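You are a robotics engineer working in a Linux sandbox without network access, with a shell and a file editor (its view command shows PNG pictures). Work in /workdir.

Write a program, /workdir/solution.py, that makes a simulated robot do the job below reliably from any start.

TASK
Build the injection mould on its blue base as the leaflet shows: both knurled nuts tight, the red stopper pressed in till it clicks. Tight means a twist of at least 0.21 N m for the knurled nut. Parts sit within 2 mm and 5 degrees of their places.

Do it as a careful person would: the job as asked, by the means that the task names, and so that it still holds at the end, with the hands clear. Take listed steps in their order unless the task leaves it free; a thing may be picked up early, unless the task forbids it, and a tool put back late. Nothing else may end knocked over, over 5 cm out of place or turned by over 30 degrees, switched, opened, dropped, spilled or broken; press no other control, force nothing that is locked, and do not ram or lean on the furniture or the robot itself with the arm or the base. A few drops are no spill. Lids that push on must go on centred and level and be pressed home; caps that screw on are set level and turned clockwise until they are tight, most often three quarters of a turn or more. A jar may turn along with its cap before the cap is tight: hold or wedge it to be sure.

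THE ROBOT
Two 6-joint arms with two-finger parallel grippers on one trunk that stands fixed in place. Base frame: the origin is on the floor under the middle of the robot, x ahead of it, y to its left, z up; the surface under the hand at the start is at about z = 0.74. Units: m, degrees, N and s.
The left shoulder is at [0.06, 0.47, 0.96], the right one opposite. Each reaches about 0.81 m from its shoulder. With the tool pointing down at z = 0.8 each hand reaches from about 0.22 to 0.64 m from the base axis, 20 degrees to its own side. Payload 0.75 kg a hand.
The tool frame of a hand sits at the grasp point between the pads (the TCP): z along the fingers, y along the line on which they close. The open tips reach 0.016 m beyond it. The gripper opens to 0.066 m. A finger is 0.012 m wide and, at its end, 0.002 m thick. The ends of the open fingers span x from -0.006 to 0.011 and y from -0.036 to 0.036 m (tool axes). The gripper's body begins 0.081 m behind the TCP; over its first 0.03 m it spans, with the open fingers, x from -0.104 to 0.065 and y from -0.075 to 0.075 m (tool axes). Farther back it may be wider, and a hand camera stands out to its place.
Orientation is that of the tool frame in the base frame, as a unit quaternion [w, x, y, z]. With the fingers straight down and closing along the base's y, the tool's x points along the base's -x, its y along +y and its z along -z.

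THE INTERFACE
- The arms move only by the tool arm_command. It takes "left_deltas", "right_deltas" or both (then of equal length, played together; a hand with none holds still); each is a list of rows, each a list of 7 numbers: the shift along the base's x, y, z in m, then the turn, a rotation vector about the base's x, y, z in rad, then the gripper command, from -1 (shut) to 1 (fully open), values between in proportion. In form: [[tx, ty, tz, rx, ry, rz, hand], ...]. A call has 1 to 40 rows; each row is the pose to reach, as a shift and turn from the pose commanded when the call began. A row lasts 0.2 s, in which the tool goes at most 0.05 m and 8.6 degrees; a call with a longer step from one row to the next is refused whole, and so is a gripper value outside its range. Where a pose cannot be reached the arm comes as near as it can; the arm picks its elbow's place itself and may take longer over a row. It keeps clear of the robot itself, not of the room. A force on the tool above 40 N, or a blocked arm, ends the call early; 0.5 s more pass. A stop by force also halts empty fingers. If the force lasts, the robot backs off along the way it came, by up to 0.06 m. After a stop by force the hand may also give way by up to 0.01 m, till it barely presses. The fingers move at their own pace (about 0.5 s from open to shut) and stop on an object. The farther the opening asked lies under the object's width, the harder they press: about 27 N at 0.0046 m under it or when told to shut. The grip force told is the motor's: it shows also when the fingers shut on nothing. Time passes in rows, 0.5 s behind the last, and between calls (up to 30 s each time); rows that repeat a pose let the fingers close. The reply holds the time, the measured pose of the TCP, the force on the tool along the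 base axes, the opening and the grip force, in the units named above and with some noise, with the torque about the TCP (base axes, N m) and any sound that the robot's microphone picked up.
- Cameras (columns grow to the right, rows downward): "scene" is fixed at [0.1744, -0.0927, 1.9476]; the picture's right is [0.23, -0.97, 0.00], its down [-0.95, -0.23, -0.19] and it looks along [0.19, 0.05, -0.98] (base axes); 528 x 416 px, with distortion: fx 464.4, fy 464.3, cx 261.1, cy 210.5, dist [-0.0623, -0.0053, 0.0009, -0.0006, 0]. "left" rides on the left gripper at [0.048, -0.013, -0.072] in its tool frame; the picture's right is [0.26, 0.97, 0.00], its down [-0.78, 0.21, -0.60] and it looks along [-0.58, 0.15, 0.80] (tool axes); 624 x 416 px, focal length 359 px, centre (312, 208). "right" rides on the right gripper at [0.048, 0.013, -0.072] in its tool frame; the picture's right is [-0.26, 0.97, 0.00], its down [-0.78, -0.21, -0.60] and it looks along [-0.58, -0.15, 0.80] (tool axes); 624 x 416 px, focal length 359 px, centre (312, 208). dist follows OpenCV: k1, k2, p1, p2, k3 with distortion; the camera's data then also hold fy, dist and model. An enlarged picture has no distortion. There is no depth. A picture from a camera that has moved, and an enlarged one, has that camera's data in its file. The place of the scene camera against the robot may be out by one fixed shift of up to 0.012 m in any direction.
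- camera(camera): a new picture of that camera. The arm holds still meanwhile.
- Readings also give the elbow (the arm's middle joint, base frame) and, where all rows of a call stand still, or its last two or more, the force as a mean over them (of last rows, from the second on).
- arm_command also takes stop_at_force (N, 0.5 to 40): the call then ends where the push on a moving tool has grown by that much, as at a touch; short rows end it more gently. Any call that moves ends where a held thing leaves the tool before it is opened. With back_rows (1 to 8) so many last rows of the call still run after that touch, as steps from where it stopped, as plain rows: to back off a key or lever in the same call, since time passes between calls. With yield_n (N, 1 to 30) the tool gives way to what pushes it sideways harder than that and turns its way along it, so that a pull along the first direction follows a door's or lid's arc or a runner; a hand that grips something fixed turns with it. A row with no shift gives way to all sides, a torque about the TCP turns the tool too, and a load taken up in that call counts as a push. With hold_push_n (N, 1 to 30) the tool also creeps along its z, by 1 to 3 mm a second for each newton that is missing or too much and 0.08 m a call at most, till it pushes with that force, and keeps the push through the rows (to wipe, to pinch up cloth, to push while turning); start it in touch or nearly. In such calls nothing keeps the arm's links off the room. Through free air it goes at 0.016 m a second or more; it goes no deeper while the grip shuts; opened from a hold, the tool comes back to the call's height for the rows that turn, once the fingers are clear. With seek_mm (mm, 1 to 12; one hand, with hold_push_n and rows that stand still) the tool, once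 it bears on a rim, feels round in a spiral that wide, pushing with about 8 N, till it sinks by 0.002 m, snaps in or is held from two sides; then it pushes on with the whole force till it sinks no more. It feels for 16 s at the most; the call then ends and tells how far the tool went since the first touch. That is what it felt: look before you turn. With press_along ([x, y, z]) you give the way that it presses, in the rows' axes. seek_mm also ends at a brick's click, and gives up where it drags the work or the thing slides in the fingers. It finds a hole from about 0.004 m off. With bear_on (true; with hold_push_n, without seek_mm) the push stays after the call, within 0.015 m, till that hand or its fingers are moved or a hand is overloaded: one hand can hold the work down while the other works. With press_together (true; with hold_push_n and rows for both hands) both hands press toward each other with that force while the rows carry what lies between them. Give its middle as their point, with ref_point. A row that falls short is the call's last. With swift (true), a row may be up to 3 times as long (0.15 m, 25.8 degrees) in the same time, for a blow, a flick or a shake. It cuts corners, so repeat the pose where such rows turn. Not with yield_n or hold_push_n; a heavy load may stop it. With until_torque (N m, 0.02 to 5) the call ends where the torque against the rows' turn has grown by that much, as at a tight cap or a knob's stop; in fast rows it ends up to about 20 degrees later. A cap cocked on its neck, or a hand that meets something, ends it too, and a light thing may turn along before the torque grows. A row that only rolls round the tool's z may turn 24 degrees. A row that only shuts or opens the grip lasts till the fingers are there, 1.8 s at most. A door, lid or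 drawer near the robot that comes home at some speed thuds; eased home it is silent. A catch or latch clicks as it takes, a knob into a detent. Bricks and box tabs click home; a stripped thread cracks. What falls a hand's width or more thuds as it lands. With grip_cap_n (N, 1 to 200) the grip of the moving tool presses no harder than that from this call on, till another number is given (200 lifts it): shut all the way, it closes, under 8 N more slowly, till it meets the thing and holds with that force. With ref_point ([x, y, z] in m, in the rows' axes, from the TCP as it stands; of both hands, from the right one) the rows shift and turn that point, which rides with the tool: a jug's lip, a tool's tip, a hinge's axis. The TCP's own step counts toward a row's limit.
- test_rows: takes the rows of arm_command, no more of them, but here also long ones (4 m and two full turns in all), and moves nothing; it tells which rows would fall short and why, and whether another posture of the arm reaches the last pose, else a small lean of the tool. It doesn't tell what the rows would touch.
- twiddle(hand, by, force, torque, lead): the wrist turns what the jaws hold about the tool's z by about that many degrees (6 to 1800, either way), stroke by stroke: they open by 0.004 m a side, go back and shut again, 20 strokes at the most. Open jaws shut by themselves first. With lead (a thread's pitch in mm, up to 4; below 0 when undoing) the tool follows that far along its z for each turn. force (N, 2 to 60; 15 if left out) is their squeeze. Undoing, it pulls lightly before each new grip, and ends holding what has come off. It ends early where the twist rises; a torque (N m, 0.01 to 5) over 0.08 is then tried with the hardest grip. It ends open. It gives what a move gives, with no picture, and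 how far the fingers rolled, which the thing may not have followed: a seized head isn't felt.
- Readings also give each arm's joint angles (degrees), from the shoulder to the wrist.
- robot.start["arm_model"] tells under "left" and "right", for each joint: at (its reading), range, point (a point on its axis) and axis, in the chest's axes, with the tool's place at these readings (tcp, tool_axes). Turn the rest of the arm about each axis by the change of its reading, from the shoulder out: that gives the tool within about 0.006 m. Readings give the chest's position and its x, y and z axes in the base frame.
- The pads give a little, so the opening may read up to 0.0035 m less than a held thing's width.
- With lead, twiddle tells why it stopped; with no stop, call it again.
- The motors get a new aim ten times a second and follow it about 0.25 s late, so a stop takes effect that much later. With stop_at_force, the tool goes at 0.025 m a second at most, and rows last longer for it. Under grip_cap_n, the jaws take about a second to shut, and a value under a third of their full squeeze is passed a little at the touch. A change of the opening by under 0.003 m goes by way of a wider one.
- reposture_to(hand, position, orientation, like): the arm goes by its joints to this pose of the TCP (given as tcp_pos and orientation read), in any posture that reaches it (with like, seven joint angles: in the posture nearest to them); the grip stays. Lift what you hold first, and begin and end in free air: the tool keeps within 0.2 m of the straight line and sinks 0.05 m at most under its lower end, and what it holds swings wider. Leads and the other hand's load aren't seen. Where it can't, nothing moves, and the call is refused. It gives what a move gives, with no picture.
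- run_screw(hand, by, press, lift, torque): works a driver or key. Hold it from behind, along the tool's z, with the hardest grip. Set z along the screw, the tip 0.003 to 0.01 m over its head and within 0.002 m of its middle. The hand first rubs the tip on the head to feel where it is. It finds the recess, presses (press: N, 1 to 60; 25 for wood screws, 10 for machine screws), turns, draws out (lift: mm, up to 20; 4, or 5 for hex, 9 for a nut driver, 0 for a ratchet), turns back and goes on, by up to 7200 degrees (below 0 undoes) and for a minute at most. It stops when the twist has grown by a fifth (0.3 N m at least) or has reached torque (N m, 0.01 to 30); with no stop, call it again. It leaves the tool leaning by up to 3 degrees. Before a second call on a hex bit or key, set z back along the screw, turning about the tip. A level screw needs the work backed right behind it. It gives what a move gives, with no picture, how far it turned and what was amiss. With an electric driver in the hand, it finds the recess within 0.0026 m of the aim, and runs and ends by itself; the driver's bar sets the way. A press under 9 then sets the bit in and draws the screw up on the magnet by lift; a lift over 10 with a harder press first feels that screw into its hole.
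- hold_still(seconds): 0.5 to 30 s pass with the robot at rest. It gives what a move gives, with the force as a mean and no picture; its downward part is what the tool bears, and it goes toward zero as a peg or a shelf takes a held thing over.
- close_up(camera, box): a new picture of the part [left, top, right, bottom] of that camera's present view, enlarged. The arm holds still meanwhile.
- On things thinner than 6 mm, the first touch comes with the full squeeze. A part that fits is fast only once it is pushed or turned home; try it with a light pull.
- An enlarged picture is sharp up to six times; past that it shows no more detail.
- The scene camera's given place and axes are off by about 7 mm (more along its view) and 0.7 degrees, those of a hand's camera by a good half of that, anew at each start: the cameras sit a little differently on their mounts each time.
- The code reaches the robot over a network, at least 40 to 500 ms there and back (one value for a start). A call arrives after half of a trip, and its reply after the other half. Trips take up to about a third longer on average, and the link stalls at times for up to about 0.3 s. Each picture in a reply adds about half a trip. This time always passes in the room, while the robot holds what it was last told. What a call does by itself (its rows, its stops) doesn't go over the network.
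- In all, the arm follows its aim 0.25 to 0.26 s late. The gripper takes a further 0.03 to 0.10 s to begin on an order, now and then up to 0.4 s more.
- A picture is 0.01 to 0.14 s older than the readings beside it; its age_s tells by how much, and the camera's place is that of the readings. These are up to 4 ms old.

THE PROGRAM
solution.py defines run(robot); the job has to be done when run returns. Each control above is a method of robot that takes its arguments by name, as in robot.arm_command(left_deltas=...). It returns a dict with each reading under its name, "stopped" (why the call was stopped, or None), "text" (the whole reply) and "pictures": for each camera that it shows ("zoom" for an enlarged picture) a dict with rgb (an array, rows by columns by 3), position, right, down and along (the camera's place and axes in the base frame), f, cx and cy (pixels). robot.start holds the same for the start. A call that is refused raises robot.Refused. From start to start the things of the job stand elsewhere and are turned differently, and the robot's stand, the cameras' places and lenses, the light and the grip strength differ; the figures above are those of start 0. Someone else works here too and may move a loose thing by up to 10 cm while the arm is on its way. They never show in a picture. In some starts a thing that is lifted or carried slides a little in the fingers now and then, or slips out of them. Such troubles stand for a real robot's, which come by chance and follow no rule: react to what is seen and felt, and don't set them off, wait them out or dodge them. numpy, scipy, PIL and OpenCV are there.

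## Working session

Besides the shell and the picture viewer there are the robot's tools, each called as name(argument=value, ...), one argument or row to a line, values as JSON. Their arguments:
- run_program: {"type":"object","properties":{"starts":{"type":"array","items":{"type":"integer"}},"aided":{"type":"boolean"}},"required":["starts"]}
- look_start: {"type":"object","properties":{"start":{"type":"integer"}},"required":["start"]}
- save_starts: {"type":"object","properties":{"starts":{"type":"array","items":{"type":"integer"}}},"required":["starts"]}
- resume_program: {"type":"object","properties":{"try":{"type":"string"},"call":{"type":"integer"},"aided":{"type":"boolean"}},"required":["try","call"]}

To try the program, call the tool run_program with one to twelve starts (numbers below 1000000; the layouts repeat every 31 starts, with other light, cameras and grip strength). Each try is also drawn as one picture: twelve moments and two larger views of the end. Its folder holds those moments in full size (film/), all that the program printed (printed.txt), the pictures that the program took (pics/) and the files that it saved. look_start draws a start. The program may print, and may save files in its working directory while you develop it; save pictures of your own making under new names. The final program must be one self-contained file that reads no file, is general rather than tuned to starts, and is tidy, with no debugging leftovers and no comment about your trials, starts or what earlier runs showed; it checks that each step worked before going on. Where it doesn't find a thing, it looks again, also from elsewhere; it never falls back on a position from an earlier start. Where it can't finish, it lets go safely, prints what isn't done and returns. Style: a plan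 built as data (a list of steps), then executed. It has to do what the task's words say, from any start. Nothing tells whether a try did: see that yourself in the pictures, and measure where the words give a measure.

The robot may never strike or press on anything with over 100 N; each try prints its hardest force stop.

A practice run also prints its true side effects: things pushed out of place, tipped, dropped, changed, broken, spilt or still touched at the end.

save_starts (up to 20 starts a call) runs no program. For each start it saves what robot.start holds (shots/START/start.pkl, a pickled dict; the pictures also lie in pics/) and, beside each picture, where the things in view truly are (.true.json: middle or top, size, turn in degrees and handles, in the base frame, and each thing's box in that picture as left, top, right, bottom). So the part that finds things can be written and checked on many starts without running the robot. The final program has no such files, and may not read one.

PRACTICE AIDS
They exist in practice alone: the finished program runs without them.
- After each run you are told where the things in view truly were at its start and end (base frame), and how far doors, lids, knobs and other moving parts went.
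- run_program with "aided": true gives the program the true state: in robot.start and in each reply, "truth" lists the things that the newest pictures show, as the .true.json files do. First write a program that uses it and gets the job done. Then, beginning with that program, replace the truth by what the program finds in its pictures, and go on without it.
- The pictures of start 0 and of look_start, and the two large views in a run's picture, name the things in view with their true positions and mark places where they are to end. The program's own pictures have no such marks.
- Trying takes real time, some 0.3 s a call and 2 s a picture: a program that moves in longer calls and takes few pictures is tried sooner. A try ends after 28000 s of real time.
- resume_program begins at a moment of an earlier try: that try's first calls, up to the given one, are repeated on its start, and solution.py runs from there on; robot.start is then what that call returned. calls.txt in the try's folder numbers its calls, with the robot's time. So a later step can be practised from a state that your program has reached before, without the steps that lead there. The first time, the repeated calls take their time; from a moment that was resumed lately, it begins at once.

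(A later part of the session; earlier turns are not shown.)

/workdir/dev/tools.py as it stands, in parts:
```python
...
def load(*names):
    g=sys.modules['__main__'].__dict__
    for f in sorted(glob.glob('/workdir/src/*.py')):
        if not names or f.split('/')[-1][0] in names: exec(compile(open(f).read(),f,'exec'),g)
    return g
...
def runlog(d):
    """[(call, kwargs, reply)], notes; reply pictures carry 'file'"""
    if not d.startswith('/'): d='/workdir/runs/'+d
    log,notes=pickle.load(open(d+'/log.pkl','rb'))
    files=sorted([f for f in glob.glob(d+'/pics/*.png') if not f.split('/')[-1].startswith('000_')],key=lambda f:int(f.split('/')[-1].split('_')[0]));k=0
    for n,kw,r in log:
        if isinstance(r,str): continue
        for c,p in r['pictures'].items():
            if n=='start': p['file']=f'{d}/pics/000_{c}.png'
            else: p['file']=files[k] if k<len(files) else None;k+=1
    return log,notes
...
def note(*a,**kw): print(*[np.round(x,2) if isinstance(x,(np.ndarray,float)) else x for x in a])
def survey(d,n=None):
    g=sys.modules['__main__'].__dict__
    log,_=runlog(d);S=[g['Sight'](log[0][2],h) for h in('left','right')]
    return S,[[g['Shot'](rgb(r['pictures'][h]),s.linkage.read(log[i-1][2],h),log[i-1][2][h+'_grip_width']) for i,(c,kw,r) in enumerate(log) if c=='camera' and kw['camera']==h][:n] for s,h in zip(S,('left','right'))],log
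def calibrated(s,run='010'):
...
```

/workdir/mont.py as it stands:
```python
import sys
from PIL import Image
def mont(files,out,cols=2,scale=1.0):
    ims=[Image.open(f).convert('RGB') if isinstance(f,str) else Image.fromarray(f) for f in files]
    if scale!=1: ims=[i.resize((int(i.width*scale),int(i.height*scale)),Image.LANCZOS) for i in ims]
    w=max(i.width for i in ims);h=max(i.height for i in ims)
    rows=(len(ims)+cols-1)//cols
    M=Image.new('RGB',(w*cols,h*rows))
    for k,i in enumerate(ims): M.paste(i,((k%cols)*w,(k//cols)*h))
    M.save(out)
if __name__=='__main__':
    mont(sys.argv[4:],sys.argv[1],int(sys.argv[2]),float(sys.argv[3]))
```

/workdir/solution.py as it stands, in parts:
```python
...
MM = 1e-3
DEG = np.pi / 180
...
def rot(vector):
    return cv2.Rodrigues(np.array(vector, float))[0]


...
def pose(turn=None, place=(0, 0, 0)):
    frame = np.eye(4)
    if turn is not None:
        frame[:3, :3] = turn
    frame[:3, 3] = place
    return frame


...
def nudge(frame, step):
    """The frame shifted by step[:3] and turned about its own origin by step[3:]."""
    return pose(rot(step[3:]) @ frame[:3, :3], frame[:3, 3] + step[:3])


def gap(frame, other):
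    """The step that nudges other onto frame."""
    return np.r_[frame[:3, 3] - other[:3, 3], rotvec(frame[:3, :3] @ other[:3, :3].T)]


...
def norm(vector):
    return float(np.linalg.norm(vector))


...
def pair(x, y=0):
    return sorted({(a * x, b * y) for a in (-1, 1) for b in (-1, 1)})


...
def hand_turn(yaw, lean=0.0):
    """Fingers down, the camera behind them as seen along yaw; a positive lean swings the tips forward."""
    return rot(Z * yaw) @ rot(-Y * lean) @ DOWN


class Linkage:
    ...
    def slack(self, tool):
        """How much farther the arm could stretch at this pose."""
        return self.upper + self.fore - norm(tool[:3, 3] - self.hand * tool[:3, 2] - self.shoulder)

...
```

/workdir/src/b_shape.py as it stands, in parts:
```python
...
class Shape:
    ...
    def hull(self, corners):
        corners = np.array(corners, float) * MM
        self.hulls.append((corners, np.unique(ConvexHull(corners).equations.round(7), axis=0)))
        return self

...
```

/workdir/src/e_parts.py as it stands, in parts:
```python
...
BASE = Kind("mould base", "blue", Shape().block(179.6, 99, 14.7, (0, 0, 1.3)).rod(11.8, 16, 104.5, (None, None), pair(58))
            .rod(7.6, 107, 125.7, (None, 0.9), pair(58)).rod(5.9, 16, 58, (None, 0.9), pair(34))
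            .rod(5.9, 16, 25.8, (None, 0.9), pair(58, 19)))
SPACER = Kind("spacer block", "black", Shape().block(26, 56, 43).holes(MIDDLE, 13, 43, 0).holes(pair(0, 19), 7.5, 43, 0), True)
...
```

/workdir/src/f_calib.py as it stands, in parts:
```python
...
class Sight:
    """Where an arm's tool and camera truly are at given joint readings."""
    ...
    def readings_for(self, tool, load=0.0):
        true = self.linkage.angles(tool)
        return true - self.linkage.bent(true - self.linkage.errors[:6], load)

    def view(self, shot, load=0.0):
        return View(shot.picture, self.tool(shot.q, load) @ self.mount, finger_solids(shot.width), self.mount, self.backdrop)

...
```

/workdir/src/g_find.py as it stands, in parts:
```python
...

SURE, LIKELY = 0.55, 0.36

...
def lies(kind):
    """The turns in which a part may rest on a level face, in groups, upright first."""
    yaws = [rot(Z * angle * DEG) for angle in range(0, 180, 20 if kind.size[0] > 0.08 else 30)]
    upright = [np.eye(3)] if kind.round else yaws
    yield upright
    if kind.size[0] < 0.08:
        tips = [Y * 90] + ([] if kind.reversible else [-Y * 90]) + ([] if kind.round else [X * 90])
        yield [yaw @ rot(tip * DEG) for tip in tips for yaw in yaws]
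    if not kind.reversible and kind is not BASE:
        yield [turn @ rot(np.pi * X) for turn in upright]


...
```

View /tmp/m.png

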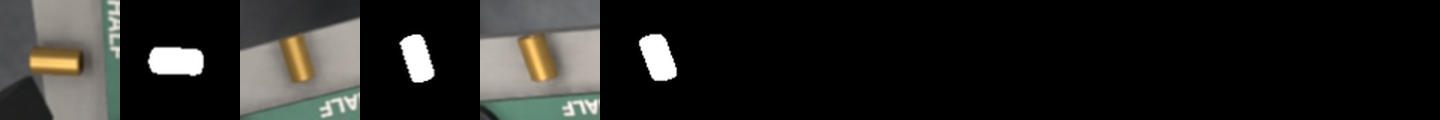

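```bash
cd /workdir && python3 - <<'E'
s=open('src/g_find.py').read()
s=s.replace("SURE, LIKELY = 0.55, 0.36","SURE, LIKELY = 0.55, 0.32")
s=s.replace("""    if not kind.reversible and kind is not BASE:
        yield [turn @ rot(np.pi * X) for turn in upright]""","""        if not kind.reversible:
            yield [turn @ rot(np.pi * X) for turn in upright]""")
open('src/g_find.py','w').write(s)
s=open('src/e_parts.py').read()
s=s.replace("""(None, 0.9), pair(58, 19)))""","""(None, 0.9), pair(58, 19)).hull([(x, y, z) for x, y in pair(88, 48) for z in (0, 2)]))""")
open('src/e_parts.py','w').write(s)
E
cat > src/h_arm.py <<'E'


# ---------------------------------------------------------------- moving an arm

OPEN = 66 * MM


class Trouble(Exception):
    """A step did not go as planned."""


class Arm:
    """Moves an arm along paths of joint readings, leading its soft joints by their droop and friction."""

    FRICTION = np.array([0.33, 0.55, 0.42, 0.05, 0.05, 0.3]) * DEG
    SPRINGS = np.array([43, 265, 227, 78, 37, 10.4])  # N m for each radian that a joint lies off its aim

    def __init__(self, robot, hand):
        self.robot, self.hand, self.sight = robot, hand, Sight(robot.start, hand)
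        self.linkage = self.sight.linkage
        self.rest = pose(hand_turn(0), self.linkage.shoulder + [0.2, 0, 0.07])
        self.droop, self.way, self.opening, self.load = np.zeros(6), np.zeros(6), OPEN, 0.0
        self.read(robot.start)
        self.aim = self.q

    @property
    def tool(self):
        return self.sight.tool(self.q, self.load)

    def angles(self, tool):
        return self.sight.readings_for(tool, self.load)

    def read(self, reply):
        self.reply, self.q, self.width = reply, self.linkage.read(reply, self.hand), reply[self.hand + "_grip_width"]

    def reposture(self, q):
        """Goes there by the joints, after which the commanded pose is known."""
        tool, side = self.linkage.tool(q), self.linkage.side
        self.read(self.robot.reposture_to(
            hand=self.hand, position=tool[:3, 3].tolist(), orientation=np.roll(Rotation.from_matrix(tool[:3, :3]).as_quat(), 1).tolist(),
            like=np.insert(q * [side, 1, 1, side, 1, side] / DEG, 2, 0).tolist()))
        self.aim, self.way = q, np.zeros(6)

    def lead(self, path):
        """The aims that make the joints pass through the readings of the path."""
        aims = []
        for step, q in zip(np.diff([self.q, *path], axis=0), path):
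            self.way = np.clip(self.way + step / (0.03 * DEG), -1, 1)
            aims.append(q + self.droop + self.FRICTION * self.way)
        return aims

    def play(self, aims, **options):
        drive({self: aims}, **options)

    def follow(self, path):
        """Goes along a path through free air, and learns the droop from where it ends."""
        before = self.q
        self.play(self.lead(path))
        moved = np.abs(np.subtract(path, before)).max(0) > 0.15 * DEG
        note("  follow", self.hand, len(path), "miss", gap(self.linkage.tool(self.q), self.linkage.tool(path[-1]))[:3] / MM, (self.q - path[-1]) / DEG, "way", self.way, "droop", self.droop / DEG)
        self.droop += np.clip(path[-1] - self.q, -DEG, DEG) * (moved | (self.FRICTION < 0.1 * DEG)) * [0, 1, 1, 1, 1, 0]

    def line(self, start, end, speed=1.0):
        """The readings, row by row, on the straight way between two poses."""
        way = gap(end, start)
        return self.timed([self.angles(nudge(start, share * way)) for share in np.linspace(0, 1, 9)], speed)

    def timed(self, path, speed=1.0):
        """Spreads rows along a path so that the tool starts and stops gently."""
        tools = [self.linkage.tool(q) for q in path]
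        steps = np.array([gap(a, b) for a, b in zip(tools[1:], tools)])
        efforts = np.max([np.linalg.norm(steps[:, :3], axis=1) / 0.04, np.linalg.norm(steps[:, 3:], axis=1) / (7 * DEG)], 0)
        passed = np.r_[0, np.cumsum(efforts / speed + 1e-6)]
        for count in itertools.count(1):
            rows = np.arange(count)
            paces = np.minimum(np.minimum(0.3 * (rows + 1), 0.06 * (count - rows) ** 2), 1)
            if paces.sum() >= passed[-1]:
                return list(np.transpose([np.interp(np.cumsum(paces) / paces.sum(), passed / passed[-1], joint) for joint in np.transpose(path)]))

    def set_jaws(self, opening):
        self.opening = min(opening, OPEN)
        self.play([self.aim])

    def shoot(self, box=None):
        if box is None:
            return Shot(self.robot.camera(camera=self.hand)["pictures"][self.hand], self.q, self.width)
        return Shot(self.robot.close_up(camera=self.hand, box=[int(edge) for edge in box])["pictures"]["zoom"], self.q, self.width)

    def look(self, box=None):
        return self.sight.view(self.shoot(box), self.load)


def drive(aims, **options):
    """Plays equally many aims of one arm or both, in as many calls as it takes."""
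    arms, moments = list(aims), list(zip(*aims.values()))
    while moments:
        ways = np.array([[gap(arm.linkage.tool(aim), arm.linkage.tool(arm.aim)) for arm, aim in zip(arms, moment)] for moment in moments[:40]])
        count = np.argmax(np.r_[np.linalg.norm(ways[..., 3:], axis=2).max(1) > 150 * DEG, True])
        rows = {arm.hand + "_deltas": [[*way.tolist(), float(2 * arm.opening / OPEN - 1)] for way in ways[:count, k]] for k, arm in enumerate(arms)}
        reply = arms[0].robot.arm_command(**rows, **options)
        for arm, aim in zip(arms, moments[count - 1]):
            arm.read(reply)
            arm.aim = arm.q if reply["stopped"] else aim
        if reply["stopped"]:
            raise Trouble("the arm was stopped: " + reply["stopped"])
        moments = moments[count:]
E
cat > dev/x2.py <<'E'


SURVEY = ((0.27, 0.02, 1.03, 0, -20), (0.27, 0.20, 1.03, 0, -20), (0.30, 0.34, 1.03, 0, -20), (0.24, 0.40, 1.03, 10, -12), (0.36, 0.42, 1.0, 20, 5),
          (0.38, 0.27, 0.98, -70, 0), (0.45, 0.22, 1.0, 0, -3), (0.46, 0.0, 1.0, 0, -7), (0.42, -0.03, 0.98, 80, -10))
def run(robot):
    A=[Arm(robot,'left'),Arm(robot,'right')]
    for a in A[::-1]: a.reposture(a.angles(a.rest))
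    for a in A:
        for x,y,z,yaw,lean in SURVEY:
            T=pose(hand_turn(a.linkage.side*yaw*DEG,lean*DEG),a.linkage.shoulder*[1,1,0]+[x,a.linkage.side*y,z])
            a.follow(a.line(a.tool,T));a.shoot()
        a.follow(a.line(a.tool,a.rest))
    robot.camera(camera='scene')
E
cat > dev/mk.sh <<'E'
#!/bin/bash
# usage: dev/mk.sh [extra files]  -> solution.py with recorder
cd /workdir; cat src/*.py "$@" dev/rec.py > solution.py; python3 -c "import ast;ast.parse(open('solution.py').read())" && wc -l solution.py
E
chmod +x dev/mk.sh; dev/mk.sh dev/x2.py
cat > /tmp/t.py <<'E'
import sys;sys.path.insert(0,'dev')
from tools import *
load();exec(open('dev/x2.py').read())
class R: start=pickle.load(open('shots/3/start.pkl','rb'))
a=Arm(R,'left')
for x,y,z,yaw,lean in SURVEY:
    T=pose(hand_turn(a.linkage.side*yaw*DEG,lean*DEG),a.linkage.shoulder*[1,1,0]+[x,a.linkage.side*y,z]);print(a.linkage.slack(T),len(a.line(a.tool,T)));a.q=a.angles(T)
E
python3 /tmp/t.py
```

```text
1124 solution.py
0.18004183671813728 14
0.1358324591922917 8
0.042179898159812934 7
0.04441552566384155 6
0.017043432095917632 7
0.0904489443748514 17
0.04209486456954581 14
0.0660276509958343 9
0.1278085878539555 15
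```

run_program(
  starts=[12,13,14,15,16,17,18,19,20,21,22,23],
  aided=true,
)

```text
start 12: the program ran to its end; ended at 59 s after 41 calls; force stops 0; side effects: none; picture: runs/011_start12/film.png
truly, at the start (base frame, m): mould base middle [0.5, -0.007, 0.803], turned -93.0 degrees; ejector plate middle [0.315, 0.112, 0.752], turned 111.0 degrees; retainer plate middle [0.385, 0.32, 0.752], turned -90.0 degrees; core plate middle [0.595, 0.2, 0.756], turned -90.0 degrees; cavity plate middle [0.369, -0.281, 0.758], turned 0.0 degrees; top plate middle [0.595, -0.25, 0.754], turned -90.0 degrees; spacer block middle [0.361, 0.009, 0.761], turned 123.0 degrees; ejector pin middle [0.46, 0.345, 0.779], turned -90.0 degrees; return spring middle [0.43, 0.112, 0.759], turned 74.0 degrees; core insert middle [0.375, 0.405, 0.753], turned -81.0 degrees; guide bush middle [0.346, -0.348, 0.763], turned -22.0 degrees; spacer block middle [0.488, 0.145, 0.769], turned -90.0 degrees; ejector pin middle [0.46, 0.285, 0.779], turned -90.0 degrees; return spring middle [0.506, 0.433, 0.751], turned -32.0 degrees; core insert middle [0.459, 0.467, 0.749], turned 170.0 degrees; guide bush middle [0.479, -0.476, 0.755], turned 24.0 degrees
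truly, at the end (base frame, m): mould base middle [0.5, -0.007, 0.803], turned -93.0 degrees; ejector plate middle [0.315, 0.112, 0.752], turned 111.0 degrees; retainer plate middle [0.385, 0.32, 0.752], turned -90.0 degrees; core plate middle [0.595, 0.2, 0.756], turned -90.0 degrees; cavity plate middle [0.369, -0.281, 0.758], turned 0.0 degrees; top plate middle [0.595, -0.25, 0.754], turned -90.0 degrees; spacer block middle [0.361, 0.009, 0.761], turned 123.0 degrees; ejector pin middle [0.46, 0.345, 0.779], turned -90.0 degrees; return spring middle [0.43, 0.112, 0.759], turned 74.0 degrees; core insert middle [0.375, 0.405, 0.753], turned -81.0 degrees; guide bush middle [0.346, -0.348, 0.763], turned -22.0 degrees; spacer block middle [0.488, 0.145, 0.769], turned -90.0 degrees; ejector pin middle [0.46, 0.285, 0.779], turned -90.0 degrees; return spring middle [0.506, 0.433, 0.751], turned -32.0 degrees; core insert middle [0.459, 0.467, 0.749], turned 170.0 degrees; guide bush middle [0.479, -0.476, 0.755], turned 24.0 degrees

start 13: the program ran to its end; ended at 60 s after 41 calls; force stops 0; side effects: none; picture: runs/011_start13/film.png
truly, at the start (base frame, m): mould base middle [0.519, -0.031, 0.803], turned -86.0 degrees; ejector plate middle [0.385, 0.185, 0.753], turned -90.0 degrees; retainer plate middle [0.385, 0.32, 0.752], turned -90.0 degrees; core plate middle [0.595, 0.2, 0.756], turned -90.0 degrees; cavity plate middle [0.39, -0.25, 0.758], turned -90.0 degrees; top plate middle [0.684, -0.315, 0.752], turned 151.0 degrees; spacer block middle [0.311, 0.044, 0.761], turned 89.0 degrees; ejector pin middle [0.46, 0.345, 0.779], turned -90.0 degrees; return spring middle [0.347, 0.389, 0.759], turned 77.0 degrees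; core insert middle [0.641, 0.317, 0.757], turned -71.0 degrees; guide bush middle [0.531, -0.484, 0.755], turned -156.0 degrees; spacer block middle [0.488, 0.145, 0.769], turned -90.0 degrees; ejector pin middle [0.46, 0.285, 0.779], turned -90.0 degrees; return spring middle [0.343, 0.09, 0.746], turned -180.0 degrees; core insert middle [0.497, 0.085, 0.75], turned 177.0 degrees; guide bush middle [0.422, 0.031, 0.755], turned -52.0 degrees
truly, at the end (base frame, m): mould base middle [0.519, -0.031, 0.803], turned -86.0 degrees; ejector plate middle [0.385, 0.185, 0.753], turned -90.0 degrees; core plate middle [0.595, 0.2, 0.756], turned -90.0 degrees; cavity plate middle [0.39, -0.25, 0.758], turned -90.0 degrees; top plate middle [0.684, -0.315, 0.752], turned 151.0 degrees; spacer block middle [0.311, 0.044, 0.761], turned 89.0 degrees; ejector pin middle [0.46, 0.345, 0.779], turned -90.0 degrees; core insert middle [0.641, 0.317, 0.757], turned -71.0 degrees; guide bush middle [0.531, -0.484, 0.755], turned -156.0 degrees; spacer block middle [0.488, 0.145, 0.769], turned -90.0 degrees; ejector pin middle [0.46, 0.285, 0.779], turned -90.0 degrees; return spring middle [0.343, 0.09, 0.746], turned -180.0 degrees; core insert middle [0.497, 0.085, 0.75], turned 177.0 degrees; guide bush middle [0.422, 0.031, 0.755], turned -52.0 degrees; sprue bush middle [0.52, -0.355, 0.764], turned -72.0 degrees; locating ring middle [0.684, -0.439, 0.745], turned 39.0 degrees

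start 14: the program ran to its end; ended at 69 s after 41 calls; force stops 0; side effects: none; picture: runs/011_start14/film.png
truly, at the start (base frame, m): mould base middle [0.507, 0.059, 0.803], turned -93.0 degrees; ejector plate middle [0.393, 0.21, 0.753], turned 160.0 degrees; retainer plate middle [0.419, 0.533, 0.749], turned 68.0 degrees; core plate middle [0.595, 0.3, 0.756], turned -90.0 degrees; cavity plate middle [0.39, -0.15, 0.758], turned -90.0 degrees; top plate middle [0.554, -0.243, 0.754], turned 93.0 degrees; spacer block middle [0.51, 0.21, 0.769], turned 27.0 degrees; ejector pin middle [0.46, 0.445, 0.779], turned -90.0 degrees; return spring middle [0.542, 0.31, 0.759], turned 34.0 degrees; core insert middle [0.677, 0.415, 0.749], turned -38.0 degrees; guide bush middle [0.444, -0.322, 0.763], turned -41.0 degrees; spacer block middle [0.405, 0.133, 0.761], turned -70.0 degrees; ejector pin middle [0.46, 0.385, 0.779], turned -90.0 degrees; return spring middle [0.464, 0.254, 0.759], turned -154.0 degrees; core insert middle [0.674, 0.531, 0.749], turned -55.0 degrees; guide bush middle [0.666, -0.155, 0.755], turned -110.0 degrees
truly, at the end (base frame, m): mould base middle [0.507, 0.059, 0.803], turned -93.0 degrees; ejector plate middle [0.393, 0.21, 0.753], turned 160.0 degrees; retainer plate middle [0.419, 0.533, 0.749], turned 68.0 degrees; core plate middle [0.595, 0.3, 0.756], turned -90.0 degrees; cavity plate middle [0.39, -0.15, 0.758], turned -90.0 degrees; top plate middle [0.554, -0.243, 0.754], turned 93.0 degrees; spacer block middle [0.51, 0.21, 0.769], turned 27.0 degrees; ejector pin middle [0.46, 0.445, 0.779], turned -90.0 degrees; return spring middle [0.542, 0.31, 0.759], turned 34.0 degrees;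 core insert middle [0.677, 0.415, 0.749], turned -38.0 degrees; guide bush middle [0.444, -0.322, 0.763], turned -41.0 degrees; spacer block middle [0.405, 0.133, 0.761], turned -70.0 degrees; ejector pin middle [0.46, 0.385, 0.779], turned -90.0 degrees; return spring middle [0.464, 0.254, 0.759], turned -154.0 degrees; core insert middle [0.674, 0.531, 0.749], turned -55.0 degrees; guide bush middle [0.666, -0.155, 0.755], turned -110.0 degrees

start 15: the program ran to its end; ended at 61 s after 41 calls; force stops 0; side effects: none; picture: runs/011_start15/film.png
truly, at the start (base frame, m): mould base middle [0.435, 0.015, 0.803], turned -101.0 degrees; ejector plate middle [0.302, 0.153, 0.753], turned -100.0 degrees; retainer plate middle [0.42, 0.503, 0.744], turned 9.0 degrees; core plate middle [0.545, 0.25, 0.756], turned -90.0 degrees; cavity plate middle [0.622, -0.272, 0.755], turned -92.0 degrees; top plate middle [0.545, -0.2, 0.754], turned -90.0 degrees; spacer block middle [0.438, 0.26, 0.769], turned -90.0 degrees; ejector pin middle [0.41, 0.395, 0.779], turned -90.0 degrees; return spring middle [0.678, 0.357, 0.751], turned 72.0 degrees; core insert middle [0.279, 0.474, 0.749], turned -175.0 degrees; guide bush middle [0.474, -0.267, 0.763], turned 117.0 degrees; spacer block middle [0.294, 0.033, 0.761], turned -88.0 degrees; ejector pin middle [0.41, 0.335, 0.779], turned -90.0 degrees; return spring middle [0.381, 0.136, 0.746], turned -180.0 degrees; core insert middle [0.625, 0.416, 0.749], turned -11.0 degrees; guide bush middle [0.445, -0.337, 0.763], turned 163.0 degrees
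truly, at the end (base frame, m): mould base middle [0.435, 0.015, 0.803], turned -101.0 degrees; ejector plate middle [0.302, 0.153, 0.753], turned -100.0 degrees; retainer plate middle [0.42, 0.503, 0.744], turned 9.0 degrees; core plate middle [0.545, 0.25, 0.756], turned -90.0 degrees; cavity plate middle [0.622, -0.272, 0.755], turned -92.0 degrees; top plate middle [0.545, -0.2, 0.754], turned -90.0 degrees; spacer block middle [0.438, 0.26, 0.769], turned -90.0 degrees; ejector pin middle [0.41, 0.395, 0.779], turned -90.0 degrees; return spring middle [0.678, 0.357, 0.751], turned 72.0 degrees; core insert middle [0.279, 0.474, 0.749], turned -175.0 degrees; spacer block middle [0.294, 0.033, 0.761], turned -88.0 degrees; ejector pin middle [0.41, 0.335, 0.779], turned -90.0 degrees; return spring middle [0.381, 0.136, 0.746], turned -180.0 degrees; core insert middle [0.625, 0.416, 0.749], turned -11.0 degrees; sprue bush middle [0.274, -0.112, 0.764], turned 126.0 degrees; locating ring middle [0.296, -0.231, 0.753], turned -91.0 degrees

start 16: the program ran to its end; ended at 65 s after 41 calls; force stops 0; side effects: none; picture: runs/011_start16/film.png
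truly, at the start (base frame, m): mould base middle [0.551, 0.035, 0.803], turned -89.0 degrees; ejector plate middle [0.435, 0.235, 0.753], turned -90.0 degrees; retainer plate middle [0.435, 0.37, 0.752], turned -90.0 degrees; core plate middle [0.618, 0.297, 0.756], turned 80.0 degrees; cavity plate middle [0.44, -0.2, 0.758], turned -90.0 degrees; top plate middle [0.725, -0.279, 0.752], turned 118.0 degrees; spacer block middle [0.368, 0.014, 0.761], turned -154.0 degrees; ejector pin middle [0.51, 0.395, 0.779], turned -90.0 degrees; return spring middle [0.735, 0.349, 0.751], turned 164.0 degrees; core insert middle [0.753, 0.477, 0.749], turned 22.0 degrees; guide bush middle [0.387, -0.39, 0.763], turned 128.0 degrees; spacer block middle [0.438, 0.112, 0.753], turned 68.0 degrees; ejector pin middle [0.51, 0.335, 0.779], turned -90.0 degrees; return spring middle [0.412, 0.463, 0.751], turned 158.0 degrees; core insert middle [0.755, 0.414, 0.749], turned -20.0 degrees; guide bush middle [0.709, -0.134, 0.755], turned 21.0 degrees
truly, at the end (base frame, m): mould base middle [0.551, 0.035, 0.803], turned -89.0 degrees; ejector plate middle [0.435, 0.235, 0.753], turned -90.0 degrees; retainer plate middle [0.435, 0.37, 0.752], turned -90.0 degrees; core plate middle [0.618, 0.297, 0.756], turned 80.0 degrees; cavity plate middle [0.44, -0.2, 0.758], turned -90.0 degrees; top plate middle [0.725, -0.279, 0.752], turned 118.0 degrees; ejector pin middle [0.51, 0.395, 0.779], turned -90.0 degrees; return spring middle [0.735, 0.349, 0.751], turned 164.0 degrees; core insert middle [0.753, 0.477, 0.749], turned 22.0 degrees; guide bush middle [0.387, -0.39, 0.763], turned 128.0 degrees; spacer block middle [0.438, 0.112, 0.753], turned 68.0 degrees; ejector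 pin middle [0.51, 0.335, 0.779], turned -90.0 degrees; return spring middle [0.412, 0.463, 0.751], turned 158.0 degrees; core insert middle [0.755, 0.414, 0.749], turned -20.0 degrees; guide bush middle [0.709, -0.134, 0.755], turned 21.0 degrees; sprue bush middle [0.498, -0.428, 0.756], turned -165.0 degrees

start 17: the program ran to its end; ended at 65 s after 41 calls; force stops 0; side effects: none; picture: runs/011_start17/film.png
truly, at the start (base frame, m): mould base middle [0.438, -0.136, 0.803], turned -90.0 degrees; ejector plate middle [0.335, 0.085, 0.753], turned -90.0 degrees; retainer plate middle [0.335, 0.22, 0.752], turned -90.0 degrees; core plate middle [0.545, 0.1, 0.756], turned -90.0 degrees; cavity plate middle [0.335, -0.415, 0.758], turned -4.0 degrees; top plate middle [0.545, -0.35, 0.754], turned -90.0 degrees; spacer block middle [0.301, -0.088, 0.761], turned 65.0 degrees; ejector pin middle [0.41, 0.245, 0.779], turned -90.0 degrees; return spring middle [0.314, 0.313, 0.751], turned 84.0 degrees; core insert middle [0.49, 0.068, 0.757], turned 4.0 degrees; guide bush middle [0.461, -0.484, 0.763], turned -114.0 degrees; spacer block middle [0.439, 0.016, 0.769], turned 117.0 degrees; return spring middle [0.63, 0.234, 0.751], turned 147.0 degrees; core insert middle [0.381, 0.322, 0.749], turned 129.0 degrees; guide bush middle [0.346, -0.554, 0.755], turned 125.0 degrees; sprue bush middle [0.282, -0.159, 0.756], turned 109.0 degrees
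truly, at the end (base frame, m): mould base middle [0.438, -0.136, 0.803], turned -90.0 degrees; ejector plate middle [0.335, 0.085, 0.753], turned -90.0 degrees; retainer plate middle [0.335, 0.22, 0.752], turned -90.0 degrees; core plate middle [0.545, 0.1, 0.756], turned -90.0 degrees; cavity plate middle [0.335, -0.415, 0.758], turned -4.0 degrees; top plate middle [0.545, -0.35, 0.754], turned -90.0 degrees; spacer block middle [0.301, -0.088, 0.761], turned 65.0 degrees; ejector pin middle [0.41, 0.245, 0.779], turned -90.0 degrees; return spring middle [0.314, 0.313, 0.751], turned 84.0 degrees; core insert middle [0.49, 0.068, 0.757], turned 4.0 degrees; guide bush middle [0.461, -0.484, 0.763], turned -114.0 degrees; spacer block middle [0.439, 0.016, 0.769], turned 117.0 degrees; ejector pin middle [0.41, 0.185, 0.779], turned -90.0 degrees; return spring middle [0.63, 0.234, 0.751], turned 147.0 degrees; core insert middle [0.381, 0.322, 0.749], turned 129.0 degrees; guide bush middle [0.346, -0.554, 0.755], turned 125.0 degrees

start 18: the program ran to its end; ended at 62 s after 41 calls; force stops 0; side effects: none; picture: runs/011_start18/film.png
truly, at the start (base frame, m): mould base middle [0.552, 0.025, 0.803], turned -94.0 degrees; ejector plate middle [0.435, 0.235, 0.753], turned -90.0 degrees; retainer plate middle [0.435, 0.37, 0.752], turned -90.0 degrees; core plate middle [0.645, 0.25, 0.756], turned -90.0 degrees; cavity plate middle [0.44, -0.2, 0.758], turned -90.0 degrees; top plate middle [0.723, -0.27, 0.752], turned -16.0 degrees; spacer block middle [0.557, 0.173, 0.769], turned -179.0 degrees; ejector pin middle [0.51, 0.395, 0.779], turned -90.0 degrees; return spring middle [0.456, 0.107, 0.751], turned 120.0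 degrees; core insert middle [0.443, 0.137, 0.75], turned 3.0 degrees; guide bush middle [0.414, -0.014, 0.755], turned 143.0 degrees; spacer block middle [0.498, 0.156, 0.769], turned 106.0 degrees; ejector pin middle [0.51, 0.335, 0.779], turned -90.0 degrees; return spring middle [0.464, 0.464, 0.751], turned -151.0 degrees; core insert middle [0.666, 0.353, 0.757], turned -178.0 degrees; guide bush middle [0.415, -0.417, 0.755], turned 73.0 degrees
truly, at the end (base frame, m): mould base middle [0.552, 0.025, 0.803], turned -94.0 degrees; ejector plate middle [0.435, 0.235, 0.753], turned -90.0 degrees; retainer plate middle [0.435, 0.37, 0.752], turned -90.0 degrees; core plate middle [0.645, 0.25, 0.756], turned -90.0 degrees; cavity plate middle [0.44, -0.2, 0.758], turned -90.0 degrees; top plate middle [0.723, -0.27, 0.752], turned -16.0 degrees; spacer block middle [0.557, 0.173, 0.769], turned -179.0 degrees; ejector pin middle [0.51, 0.395, 0.779], turned -90.0 degrees; return spring middle [0.456, 0.107, 0.751], turned 120.0 degrees; core insert middle [0.443, 0.137, 0.75], turned 3.0 degrees; guide bush middle [0.414, -0.014, 0.755], turned 143.0 degrees; spacer block middle [0.498, 0.156, 0.769], turned 106.0 degrees; ejector pin middle [0.51, 0.335, 0.779], turned -90.0 degrees; return spring middle [0.464, 0.464, 0.751], turned -151.0 degrees; core insert middle [0.666, 0.353, 0.757], turned -178.0 degrees; guide bush middle [0.415, -0.417, 0.755], turned 73.0 degrees

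start 19: the program ran to its end; ended at 59 s after 41 calls; force stops 0; side effects: none; picture: runs/011_start19/film.png
truly, at the start (base frame, m): mould base middle [0.55, -0.066, 0.803], turned -92.0 degrees; ejector plate middle [0.386, -0.073, 0.745], turned 89.0 degrees; retainer plate middle [0.435, 0.27, 0.752], turned -90.0 degrees; core plate middle [0.645, 0.15, 0.756], turned -90.0 degrees; cavity plate middle [0.378, -0.269, 0.758], turned -90.0 degrees; top plate middle [0.712, -0.456, 0.752], turned -99.0 degrees; spacer block middle [0.343, 0.037, 0.761], turned -176.0 degrees; ejector pin middle [0.51, 0.295, 0.779], turned -90.0 degrees; return spring middle [0.447, 0.379, 0.751], turned 98.0 degrees; core insert middle [0.748, 0.265, 0.749], turned -32.0 degrees; guide bush middle [0.497, -0.349, 0.763], turned -42.0 degrees; spacer block middle [0.459, 0.046, 0.768], turned 169.0 degrees; ejector pin middle [0.51, 0.235, 0.779], turned -90.0 degrees; return spring middle [0.687, 0.251, 0.759], turned 77.0 degrees; core insert middle [0.589, 0.245, 0.757], turned 6.0 degrees; guide bush middle [0.584, -0.473, 0.763], turned 94.0 degrees
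truly, at the end (base frame, m): mould base middle [0.55, -0.066, 0.803], turned -92.0 degrees; ejector plate middle [0.386, -0.073, 0.745], turned 89.0 degrees; retainer plate middle [0.435, 0.27, 0.752], turned -90.0 degrees; core plate middle [0.645, 0.15, 0.756], turned -90.0 degrees; cavity plate middle [0.378, -0.269, 0.758], turned -90.0 degrees; top plate middle [0.712, -0.456, 0.752], turned -99.0 degrees; spacer block middle [0.343, 0.037, 0.761], turned -176.0 degrees; ejector pin middle [0.51, 0.295, 0.779], turned -90.0 degrees; return spring middle [0.447, 0.379, 0.751], turned 98.0 degrees; core insert middle [0.748, 0.265, 0.749], turned -32.0 degrees; guide bush middle [0.497, -0.349, 0.763], turned -42.0 degrees; spacer block middle [0.459, 0.046, 0.768], turned 169.0 degrees; ejector pin middle [0.51, 0.235, 0.779], turned -90.0 degrees; return spring middle [0.687, 0.251, 0.759], turned 77.0 degrees; core insert middle [0.589, 0.245, 0.757], turned 6.0 degrees; guide bush middle [0.584, -0.473, 0.763], turned 94.0 degrees

start 20: the program ran to its end; ended at 71 s after 41 calls; force stops 0; side effects: none; picture: runs/011_start20/film.png
truly, at the start (base frame, m): mould base middle [0.568, -0.082, 0.803], turned -87.0 degrees; ejector plate middle [0.443, 0.049, 0.752], turned -127.0 degrees; retainer plate middle [0.435, 0.27, 0.752], turned -90.0 degrees; core plate middle [0.645, 0.15, 0.756], turned -90.0 degrees; cavity plate middle [0.454, -0.406, 0.758], turned 21.0 degrees; top plate middle [0.645, -0.3, 0.754], turned -90.0 degrees; spacer block middle [0.538, 0.16, 0.769], turned -90.0 degrees; ejector pin middle [0.51, 0.295, 0.779], turned -90.0 degrees; return spring middle [0.445, -0.026, 0.751], turned 68.0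 degrees; core insert middle [0.741, 0.297, 0.749], turned 143.0 degrees; guide bush middle [0.375, -0.307, 0.763], turned -56.0 degrees; spacer block middle [0.579, 0.089, 0.769], turned 3.0 degrees; ejector pin middle [0.51, 0.235, 0.779], turned -90.0 degrees; return spring middle [0.544, 0.072, 0.759], turned -72.0 degrees; core insert middle [0.41, 0.373, 0.749], turned 6.0 degrees; guide bush middle [0.71, -0.38, 0.755], turned 76.0 degrees
truly, at the end (base frame, m): mould base middle [0.568, -0.082, 0.803], turned -87.0 degrees; ejector plate middle [0.443, 0.049, 0.752], turned -127.0 degrees; retainer plate middle [0.435, 0.27, 0.752], turned -90.0 degrees; core plate middle [0.645, 0.15, 0.756], turned -90.0 degrees; cavity plate middle [0.454, -0.406, 0.758], turned 21.0 degrees; top plate middle [0.645, -0.3, 0.754], turned -90.0 degrees; spacer block middle [0.538, 0.16, 0.769], turned -90.0 degrees; ejector pin middle [0.51, 0.295, 0.779], turned -90.0 degrees; return spring middle [0.445, -0.026, 0.751], turned 68.0 degrees; core insert middle [0.741, 0.297, 0.749], turned 143.0 degrees; guide bush middle [0.375, -0.307, 0.763], turned -56.0 degrees; spacer block middle [0.579, 0.089, 0.769], turned 3.0 degrees; ejector pin middle [0.51, 0.235, 0.779], turned -90.0 degrees; return spring middle [0.544, 0.072, 0.759], turned -72.0 degrees; core insert middle [0.41, 0.373, 0.749], turned 6.0 degrees; guide bush middle [0.71, -0.38, 0.755], turned 76.0 degrees

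start 21: the program ran to its end; ended at 71 s after 41 calls; force stops 0; side effects: none; picture: runs/011_start21/film.png
truly, at the start (base frame, m): mould base middle [0.461, 0.006, 0.803], turned -87.0 degrees; ejector plate middle [0.303, 0.18, 0.753], turned 16.0 degrees; retainer plate middle [0.335, 0.37, 0.752], turned -90.0 degrees; core plate middle [0.545, 0.25, 0.756], turned -90.0 degrees; cavity plate middle [0.34, -0.2, 0.758], turned -90.0 degrees; top plate middle [0.545, -0.2, 0.754], turned -90.0 degrees; spacer block middle [0.467, 0.168, 0.769], turned -39.0 degrees; ejector pin middle [0.41, 0.395, 0.779], turned -90.0 degrees; return spring middle [0.673, 0.373, 0.751], turned -92.0 degrees; core insert middle [0.649, 0.466, 0.749], turned -129.0 degrees; guide bush middle [0.559, -0.328, 0.763], turned 7.0 degrees; spacer block middle [0.366, 0.475, 0.761], turned -101.0 degrees; ejector pin middle [0.41, 0.335, 0.779], turned -90.0 degrees; return spring middle [0.33, 0.111, 0.751], turned -164.0 degrees; core insert middle [0.623, 0.374, 0.75], turned 98.0 degrees; guide bush middle [0.619, -0.273, 0.755], turned -83.0 degrees
truly, at the end (base frame, m): mould base middle [0.461, 0.006, 0.803], turned -87.0 degrees; ejector plate middle [0.303, 0.18, 0.753], turned 16.0 degrees; retainer plate middle [0.335, 0.37, 0.752], turned -90.0 degrees; core plate middle [0.545, 0.25, 0.756], turned -90.0 degrees; cavity plate middle [0.34, -0.2, 0.758], turned -90.0 degrees; top plate middle [0.545, -0.2, 0.754], turned -90.0 degrees; spacer block middle [0.467, 0.168, 0.769], turned -39.0 degrees; ejector pin middle [0.41, 0.395, 0.779], turned -90.0 degrees; return spring middle [0.673, 0.373, 0.751], turned -92.0 degrees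; core insert middle [0.649, 0.466, 0.749], turned -129.0 degrees; guide bush middle [0.559, -0.328, 0.763], turned 7.0 degrees; spacer block middle [0.366, 0.475, 0.761], turned -101.0 degrees; ejector pin middle [0.41, 0.335, 0.779], turned -90.0 degrees; return spring middle [0.33, 0.111, 0.751], turned -164.0 degrees; core insert middle [0.623, 0.374, 0.75], turned 98.0 degrees; guide bush middle [0.619, -0.273, 0.755], turned -83.0 degrees

start 22: the program ran to its end; ended at 71 s after 41 calls; force stops 0; side effects: none; picture: runs/011_start22/film.png
truly, at the start (base frame, m): mould base middle [0.487, -0.028, 0.803], turned -94.0 degrees; ejector plate middle [0.385, 0.185, 0.753], turned -90.0 degrees; retainer plate middle [0.385, 0.32, 0.752], turned -90.0 degrees; core plate middle [0.595, 0.2, 0.756], turned -90.0 degrees; cavity plate middle [0.368, -0.311, 0.758], turned 154.0 degrees; top plate middle [0.595, -0.25, 0.754], turned -90.0 degrees; spacer block middle [0.536, 0.158, 0.769], turned -5.0 degrees; ejector pin middle [0.46, 0.345, 0.779], turned -90.0 degrees; return spring middle [0.688, 0.371, 0.751], turned 109.0 degrees; core insert middle [0.397, 0.421, 0.749], turned 6.0 degrees; guide bush middle [0.363, -0.483, 0.755], turned 76.0 degrees; spacer block middle [0.459, 0.116, 0.769], turned -53.0 degrees; ejector pin middle [0.46, 0.285, 0.779], turned -90.0 degrees; return spring middle [0.496, 0.426, 0.751], turned -84.0 degrees; core insert middle [0.598, 0.314, 0.757], turned -13.0 degrees; guide bush middle [0.321, -0.225, 0.763], turned 170.0 degrees
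truly, at the end (base frame, m): mould base middle [0.487, -0.028, 0.803], turned -94.0 degrees; ejector plate middle [0.385, 0.185, 0.753], turned -90.0 degrees; retainer plate middle [0.385, 0.32, 0.752], turned -90.0 degrees; core plate middle [0.595, 0.2, 0.756], turned -90.0 degrees; cavity plate middle [0.368, -0.311, 0.758], turned 154.0 degrees; top plate middle [0.595, -0.25, 0.754], turned -90.0 degrees; spacer block middle [0.536, 0.158, 0.769], turned -5.0 degrees; ejector pin middle [0.46, 0.345, 0.779], turned -90.0 degrees; return spring middle [0.688, 0.371, 0.751], turned 109.0 degrees; core insert middle [0.397, 0.421, 0.749], turned 6.0 degrees; guide bush middle [0.363, -0.483, 0.755], turned 76.0 degrees; spacer block middle [0.459, 0.116, 0.769], turned -53.0 degrees; ejector pin middle [0.46, 0.285, 0.779], turned -90.0 degrees; return spring middle [0.496, 0.426, 0.751], turned -84.0 degrees; core insert middle [0.598, 0.314, 0.757], turned -13.0 degrees; guide bush middle [0.321, -0.225, 0.763], turned 170.0 degrees

start 23: the program ran to its end; ended at 70 s after 41 calls; force stops 0; side effects: none; picture: runs/011_start23/film.png
truly, at the start (base frame, m): mould base middle [0.443, -0.082, 0.803], turned -96.0 degrees; ejector plate middle [0.431, 0.059, 0.753], turned 172.0 degrees; retainer plate middle [0.335, 0.27, 0.752], turned -90.0 degrees; core plate middle [0.545, 0.15, 0.756], turned -90.0 degrees; cavity plate middle [0.34, -0.3, 0.758], turned -90.0 degrees; top plate middle [0.545, -0.3, 0.754], turned -90.0 degrees; spacer block middle [0.438, 0.16, 0.769], turned -90.0 degrees; ejector pin middle [0.41, 0.295, 0.779], turned -90.0 degrees; return spring middle [0.54, 0.262, 0.759], turned 163.0 degrees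; core insert middle [0.645, 0.309, 0.749], turned 92.0 degrees; guide bush middle [0.297, -0.061, 0.755], turned 29.0 degrees; spacer block middle [0.277, 0.035, 0.766], turned -163.0 degrees; ejector pin middle [0.41, 0.235, 0.779], turned -90.0 degrees; return spring middle [0.376, 0.361, 0.746], turned -175.0 degrees; core insert middle [0.586, 0.253, 0.757], turned -176.0 degrees; guide bush middle [0.624, -0.333, 0.749], turned 92.0 degrees
truly, at the end (base frame, m): mould base middle [0.443, -0.082, 0.803], turned -96.0 degrees; ejector plate middle [0.431, 0.059, 0.753], turned 172.0 degrees; retainer plate middle [0.335, 0.27, 0.752], turned -90.0 degrees; core plate middle [0.545, 0.15, 0.756], turned -90.0 degrees; cavity plate middle [0.34, -0.3, 0.758], turned -90.0 degrees; top plate middle [0.545, -0.3, 0.754], turned -90.0 degrees; spacer block middle [0.438, 0.16, 0.769], turned -90.0 degrees; ejector pin middle [0.41, 0.295, 0.779], turned -90.0 degrees; return spring middle [0.54, 0.262, 0.759], turned 163.0 degrees; core insert middle [0.645, 0.309, 0.749], turned 92.0 degrees; guide bush middle [0.297, -0.061, 0.755], turned 29.0 degrees; spacer block middle [0.277, 0.035, 0.766], turned -163.0 degrees; ejector pin middle [0.41, 0.235, 0.779], turned -90.0 degrees; return spring middle [0.376, 0.361, 0.746], turned -175.0 degrees; core insert middle [0.586, 0.253, 0.757], turned -176.0 degrees; guide bush middle [0.624, -0.333, 0.749], turned 92.0 degrees
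```

```bash
cd /workdir && cat runs/011_start12/printed.txt | head -5; cut -c1-170 runs/011_start12/notes.txt | tr -s ' '; export OMP_NUM_THREADS=1; rm /tmp/f??.png; (python3 dev/findtest.py 011 12 13 14 15 16 17 & python3 dev/findtest.py 011 18 19 20 21 22 23; wait; python3 dev/findtest.py 010 9 & python3 dev/findtest.py 010 11; wait) 2>&1 | grep -v '^calib' ; python3 mont.py /tmp/m.png 1 1 /tmp/f1[2-9].png /tmp/f2?.png
```

```text
 5.8 c3 p0 follow left 7 miss [-1.25 0.08 -6.36] [ 0.02 0.56 0.81 -0.03 -0.43 -0.11] way [-1. 1. -1. -1. 1. -1.] droop [0. 0. 0. 0. 0. 0.]
 8.0 c5 p1 follow left 8 miss [ 0.46 0.22 -0.35] [ 0.06 0.22 -0.17 0.02 0.21 -0.02] way [-1. 1. -1. -1. 1. -1.] droop [ 0. -0.56 -0.81 0.03 0.43 0. ]
 10.0 c7 p2 follow left 7 miss [ 0.76 0.48 -2.11] [-0.01 0.31 -0.1 0.28 0.13 -0.12] way [-1. 1. -1. -1. 1. -1.] droop [ 0. -0.78 -0.63 0.01 0.22 0. ]
 12.0 c9 p3 follow left 6 miss [-0.51 -0.5 -1.11] [ 0.03 -0. 0.25 -0.29 -0.24 0.13] way [-1. 0.39 -1. 1. -1. -1. ] droop [ 0. -1.09 -0.53 -0.27 0.09
 14.0 c11 p4 follow left 7 miss [-0.83 0.27 0.99] [-0.03 0.23 -0.63 -0.04 0.72 -0.05] way [ 1. 1. -1. 1. -1. 1.] droop [ 0. -1.09 -0.78 0.01 0.34 0. ]
 18.1 c13 p5 follow left 17 miss [-0.36 0.05 -0.71] [-0.05 -0.07 0.24 0.08 -0.2 -0.03] way [ 1. -1. 1. -1. -1. -1.] droop [ 0. -1.32 -0.15 0.05 -0.38 0. ]
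 21.5 c15 p6 follow left 14 miss [0.6 0.02 0.78] [-0.05 -0.09 -0. 0.21 -0.17 -0.29] way [ 1. 1. -1. 1. 1. 1.] droop [ 0. -1.25 -0.39 -0.03 -0.18 0. ]
 23.9 c17 p7 follow left 9 miss [-0.71 -1.47 -0.85] [-0.13 -0.21 0.5 -0.12 -0.35 -0.01] way [ 1. 1. -1. 1. 1. 1.] droop [ 0. -1.16 -0.39 -0.24 -0.01 0. ]
 27.6 c19 p8 follow left 15 miss [ 0.4 -0.57 1.38] [ 0.03 0.14 -0.49 -0.25 0.52 0.06] way [ 1. -1. 1. 1. -1. 1.] droop [ 0. -0.94 -0.89 -0.12 0.34 0. ]
 31.3 c21 p9 follow left 15 miss [-1.16 0.53 2.96] [-0.12 -1.15 0.2 0.27 -0.29 0.2 ] way [-1. -1. 1. -1. 1. -1.] droop [ 0. -1.08 -0.39 0.14 -0.17 0. ]
 33.3 c22 p9 follow right 7 miss [-0.62 -0.13 -6.05] [-0.06 0.78 0.53 0.05 -0.2 0.18] way [ 1. 1. -1. 1. 1. 1.] droop [0. 0. 0. 0. 0. 0.]
 35.5 c24 p10 follow right 8 miss [-0.75 -1.71 -0.26] [-0.06 -0.22 0.34 -0.21 -0.01 -0.1 ] way [ 1. 1. -1. 1. 1. 1.] droop [ 0. -0.78 -0.53 -0.05 0.2 0. ]
 37.8 c26 p11 follow right 8 miss [ 0.12 0.6 -2.46] [ 0.09 0.46 -0.26 -0.1 0.21 -0.07] way [ 1. 1. -1. 1. 1. 1.] droop [ 0. -0.56 -0.87 0.16 0.21 0. ]
 39.6 c28 p12 follow right 6 miss [ 0.08 1.48 -1.77] [-0.03 0.54 -0.5 0.32 0.24 0.17] way [ 1. -0.31 -1. -1. -1. 1. ] droop [ 0. -1.03 -0.62 0.26 0
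 41.6 c30 p13 follow right 7 miss [-0.7 -1.35 2.24] [-0.05 -0.51 0.5 0.05 -0.05 0.24] way [-1. 1. -1. -1. -1. -1.] droop [ 0. -1.57 -0.12 -0.06 -0.24 0. ]
 45.7 c32 p14 follow right 17 miss [ 1.14 0.64 -1.96] [ 0.07 0.4 -0.26 -0.2 -0.03 -0.36] way [-1. -1. 1. 1. -1. 1.] droop [ 0. -1.05 -0.62 -0.11 -0.19 0. ]
 49.1 c34 p15 follow right 14 miss [-0.66 0.52 2.97] [ 0.05 -0.2 -0.23 0.09 0.28 0.27] way [-1. 1. -1. -0.09 1. -1. ] droop [ 0. -1.46 -0.36 0.09 -
 51.6 c36 p16 follow right 9 miss [ 0.5 0.37 -2.68] [-0. -0.04 0.55 0.11 -0.72 0.03] way [-1. 1. -1. -1. 1. -1.] droop [ 0. -1.26 -0.13 -0. -0.43 0. ]
 55.2 c38 p17 follow right 15 miss [-0.49 -0.42 1.61] [-0.05 -0.03 -0.26 0.01 0.46 0.16] way [-1. -1. 1. -1. -1. -1.] droop [ 0. -1.22 -0.68 -0.11 0.29 0. ]
 58.9 c40 p18 follow right 15 miss [-1.61 -0.15 3.03] [ 0.08 -1.23 0.24 -0.12 -0.24 0.2 ] way [ 1. -1. 1. 1. 1. 1.] droop [ 0. -1.19 -0.42 -0.12 -0.17 0. ]
 58.9 c41 p19 real 77 s cpu 0 s
12 10s  [] knurled nut m0.60 e-1.0 tilt 20/None
18 12s  [] locating ring m0.70 e-1.0 tilt 18/None | knurled nut m0.58 e-1.0 tilt 16/None
19 10s  [] guide bush m0.52 e0.9 tilt 0/0
13 14s  [] knurled nut m0.48 e-1.0 tilt 28/None
20 9s  [] guide bush m0.55 e0.8 tilt 0/0 | dust stopper m0.59 e-1.0 tilt 179/None
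14 12s  [] guide bush m0.54 e0.7 tilt 0/0 | knurled nut m0.50 e-1.0 tilt 25/None
15 10s  [] return spring m0.53 e2.0 tilt 84/90
21 14s  [] return spring m0.55 e1.1 tilt 0/0 | knurled nut m0.57 e-1.0 tilt 29/None
22 11s  [] 
16 12s  [] locating ring m0.60 e-1.0 tilt 12/None | guide bush m0.50 e1.4 tilt 0/0
23 11s  [] 
17 11s  [] guide bush m0.54 e2.3 tilt 0/0 | return spring m0.53 e0.8 tilt 0/0
11 12s  [] return spring m0.53 e1.6 tilt 0/0 | knurled nut m0.59 e-1.0 tilt 17/None
9 12s  [] guide bush m0.36 e6.1 tilt 89/90
```

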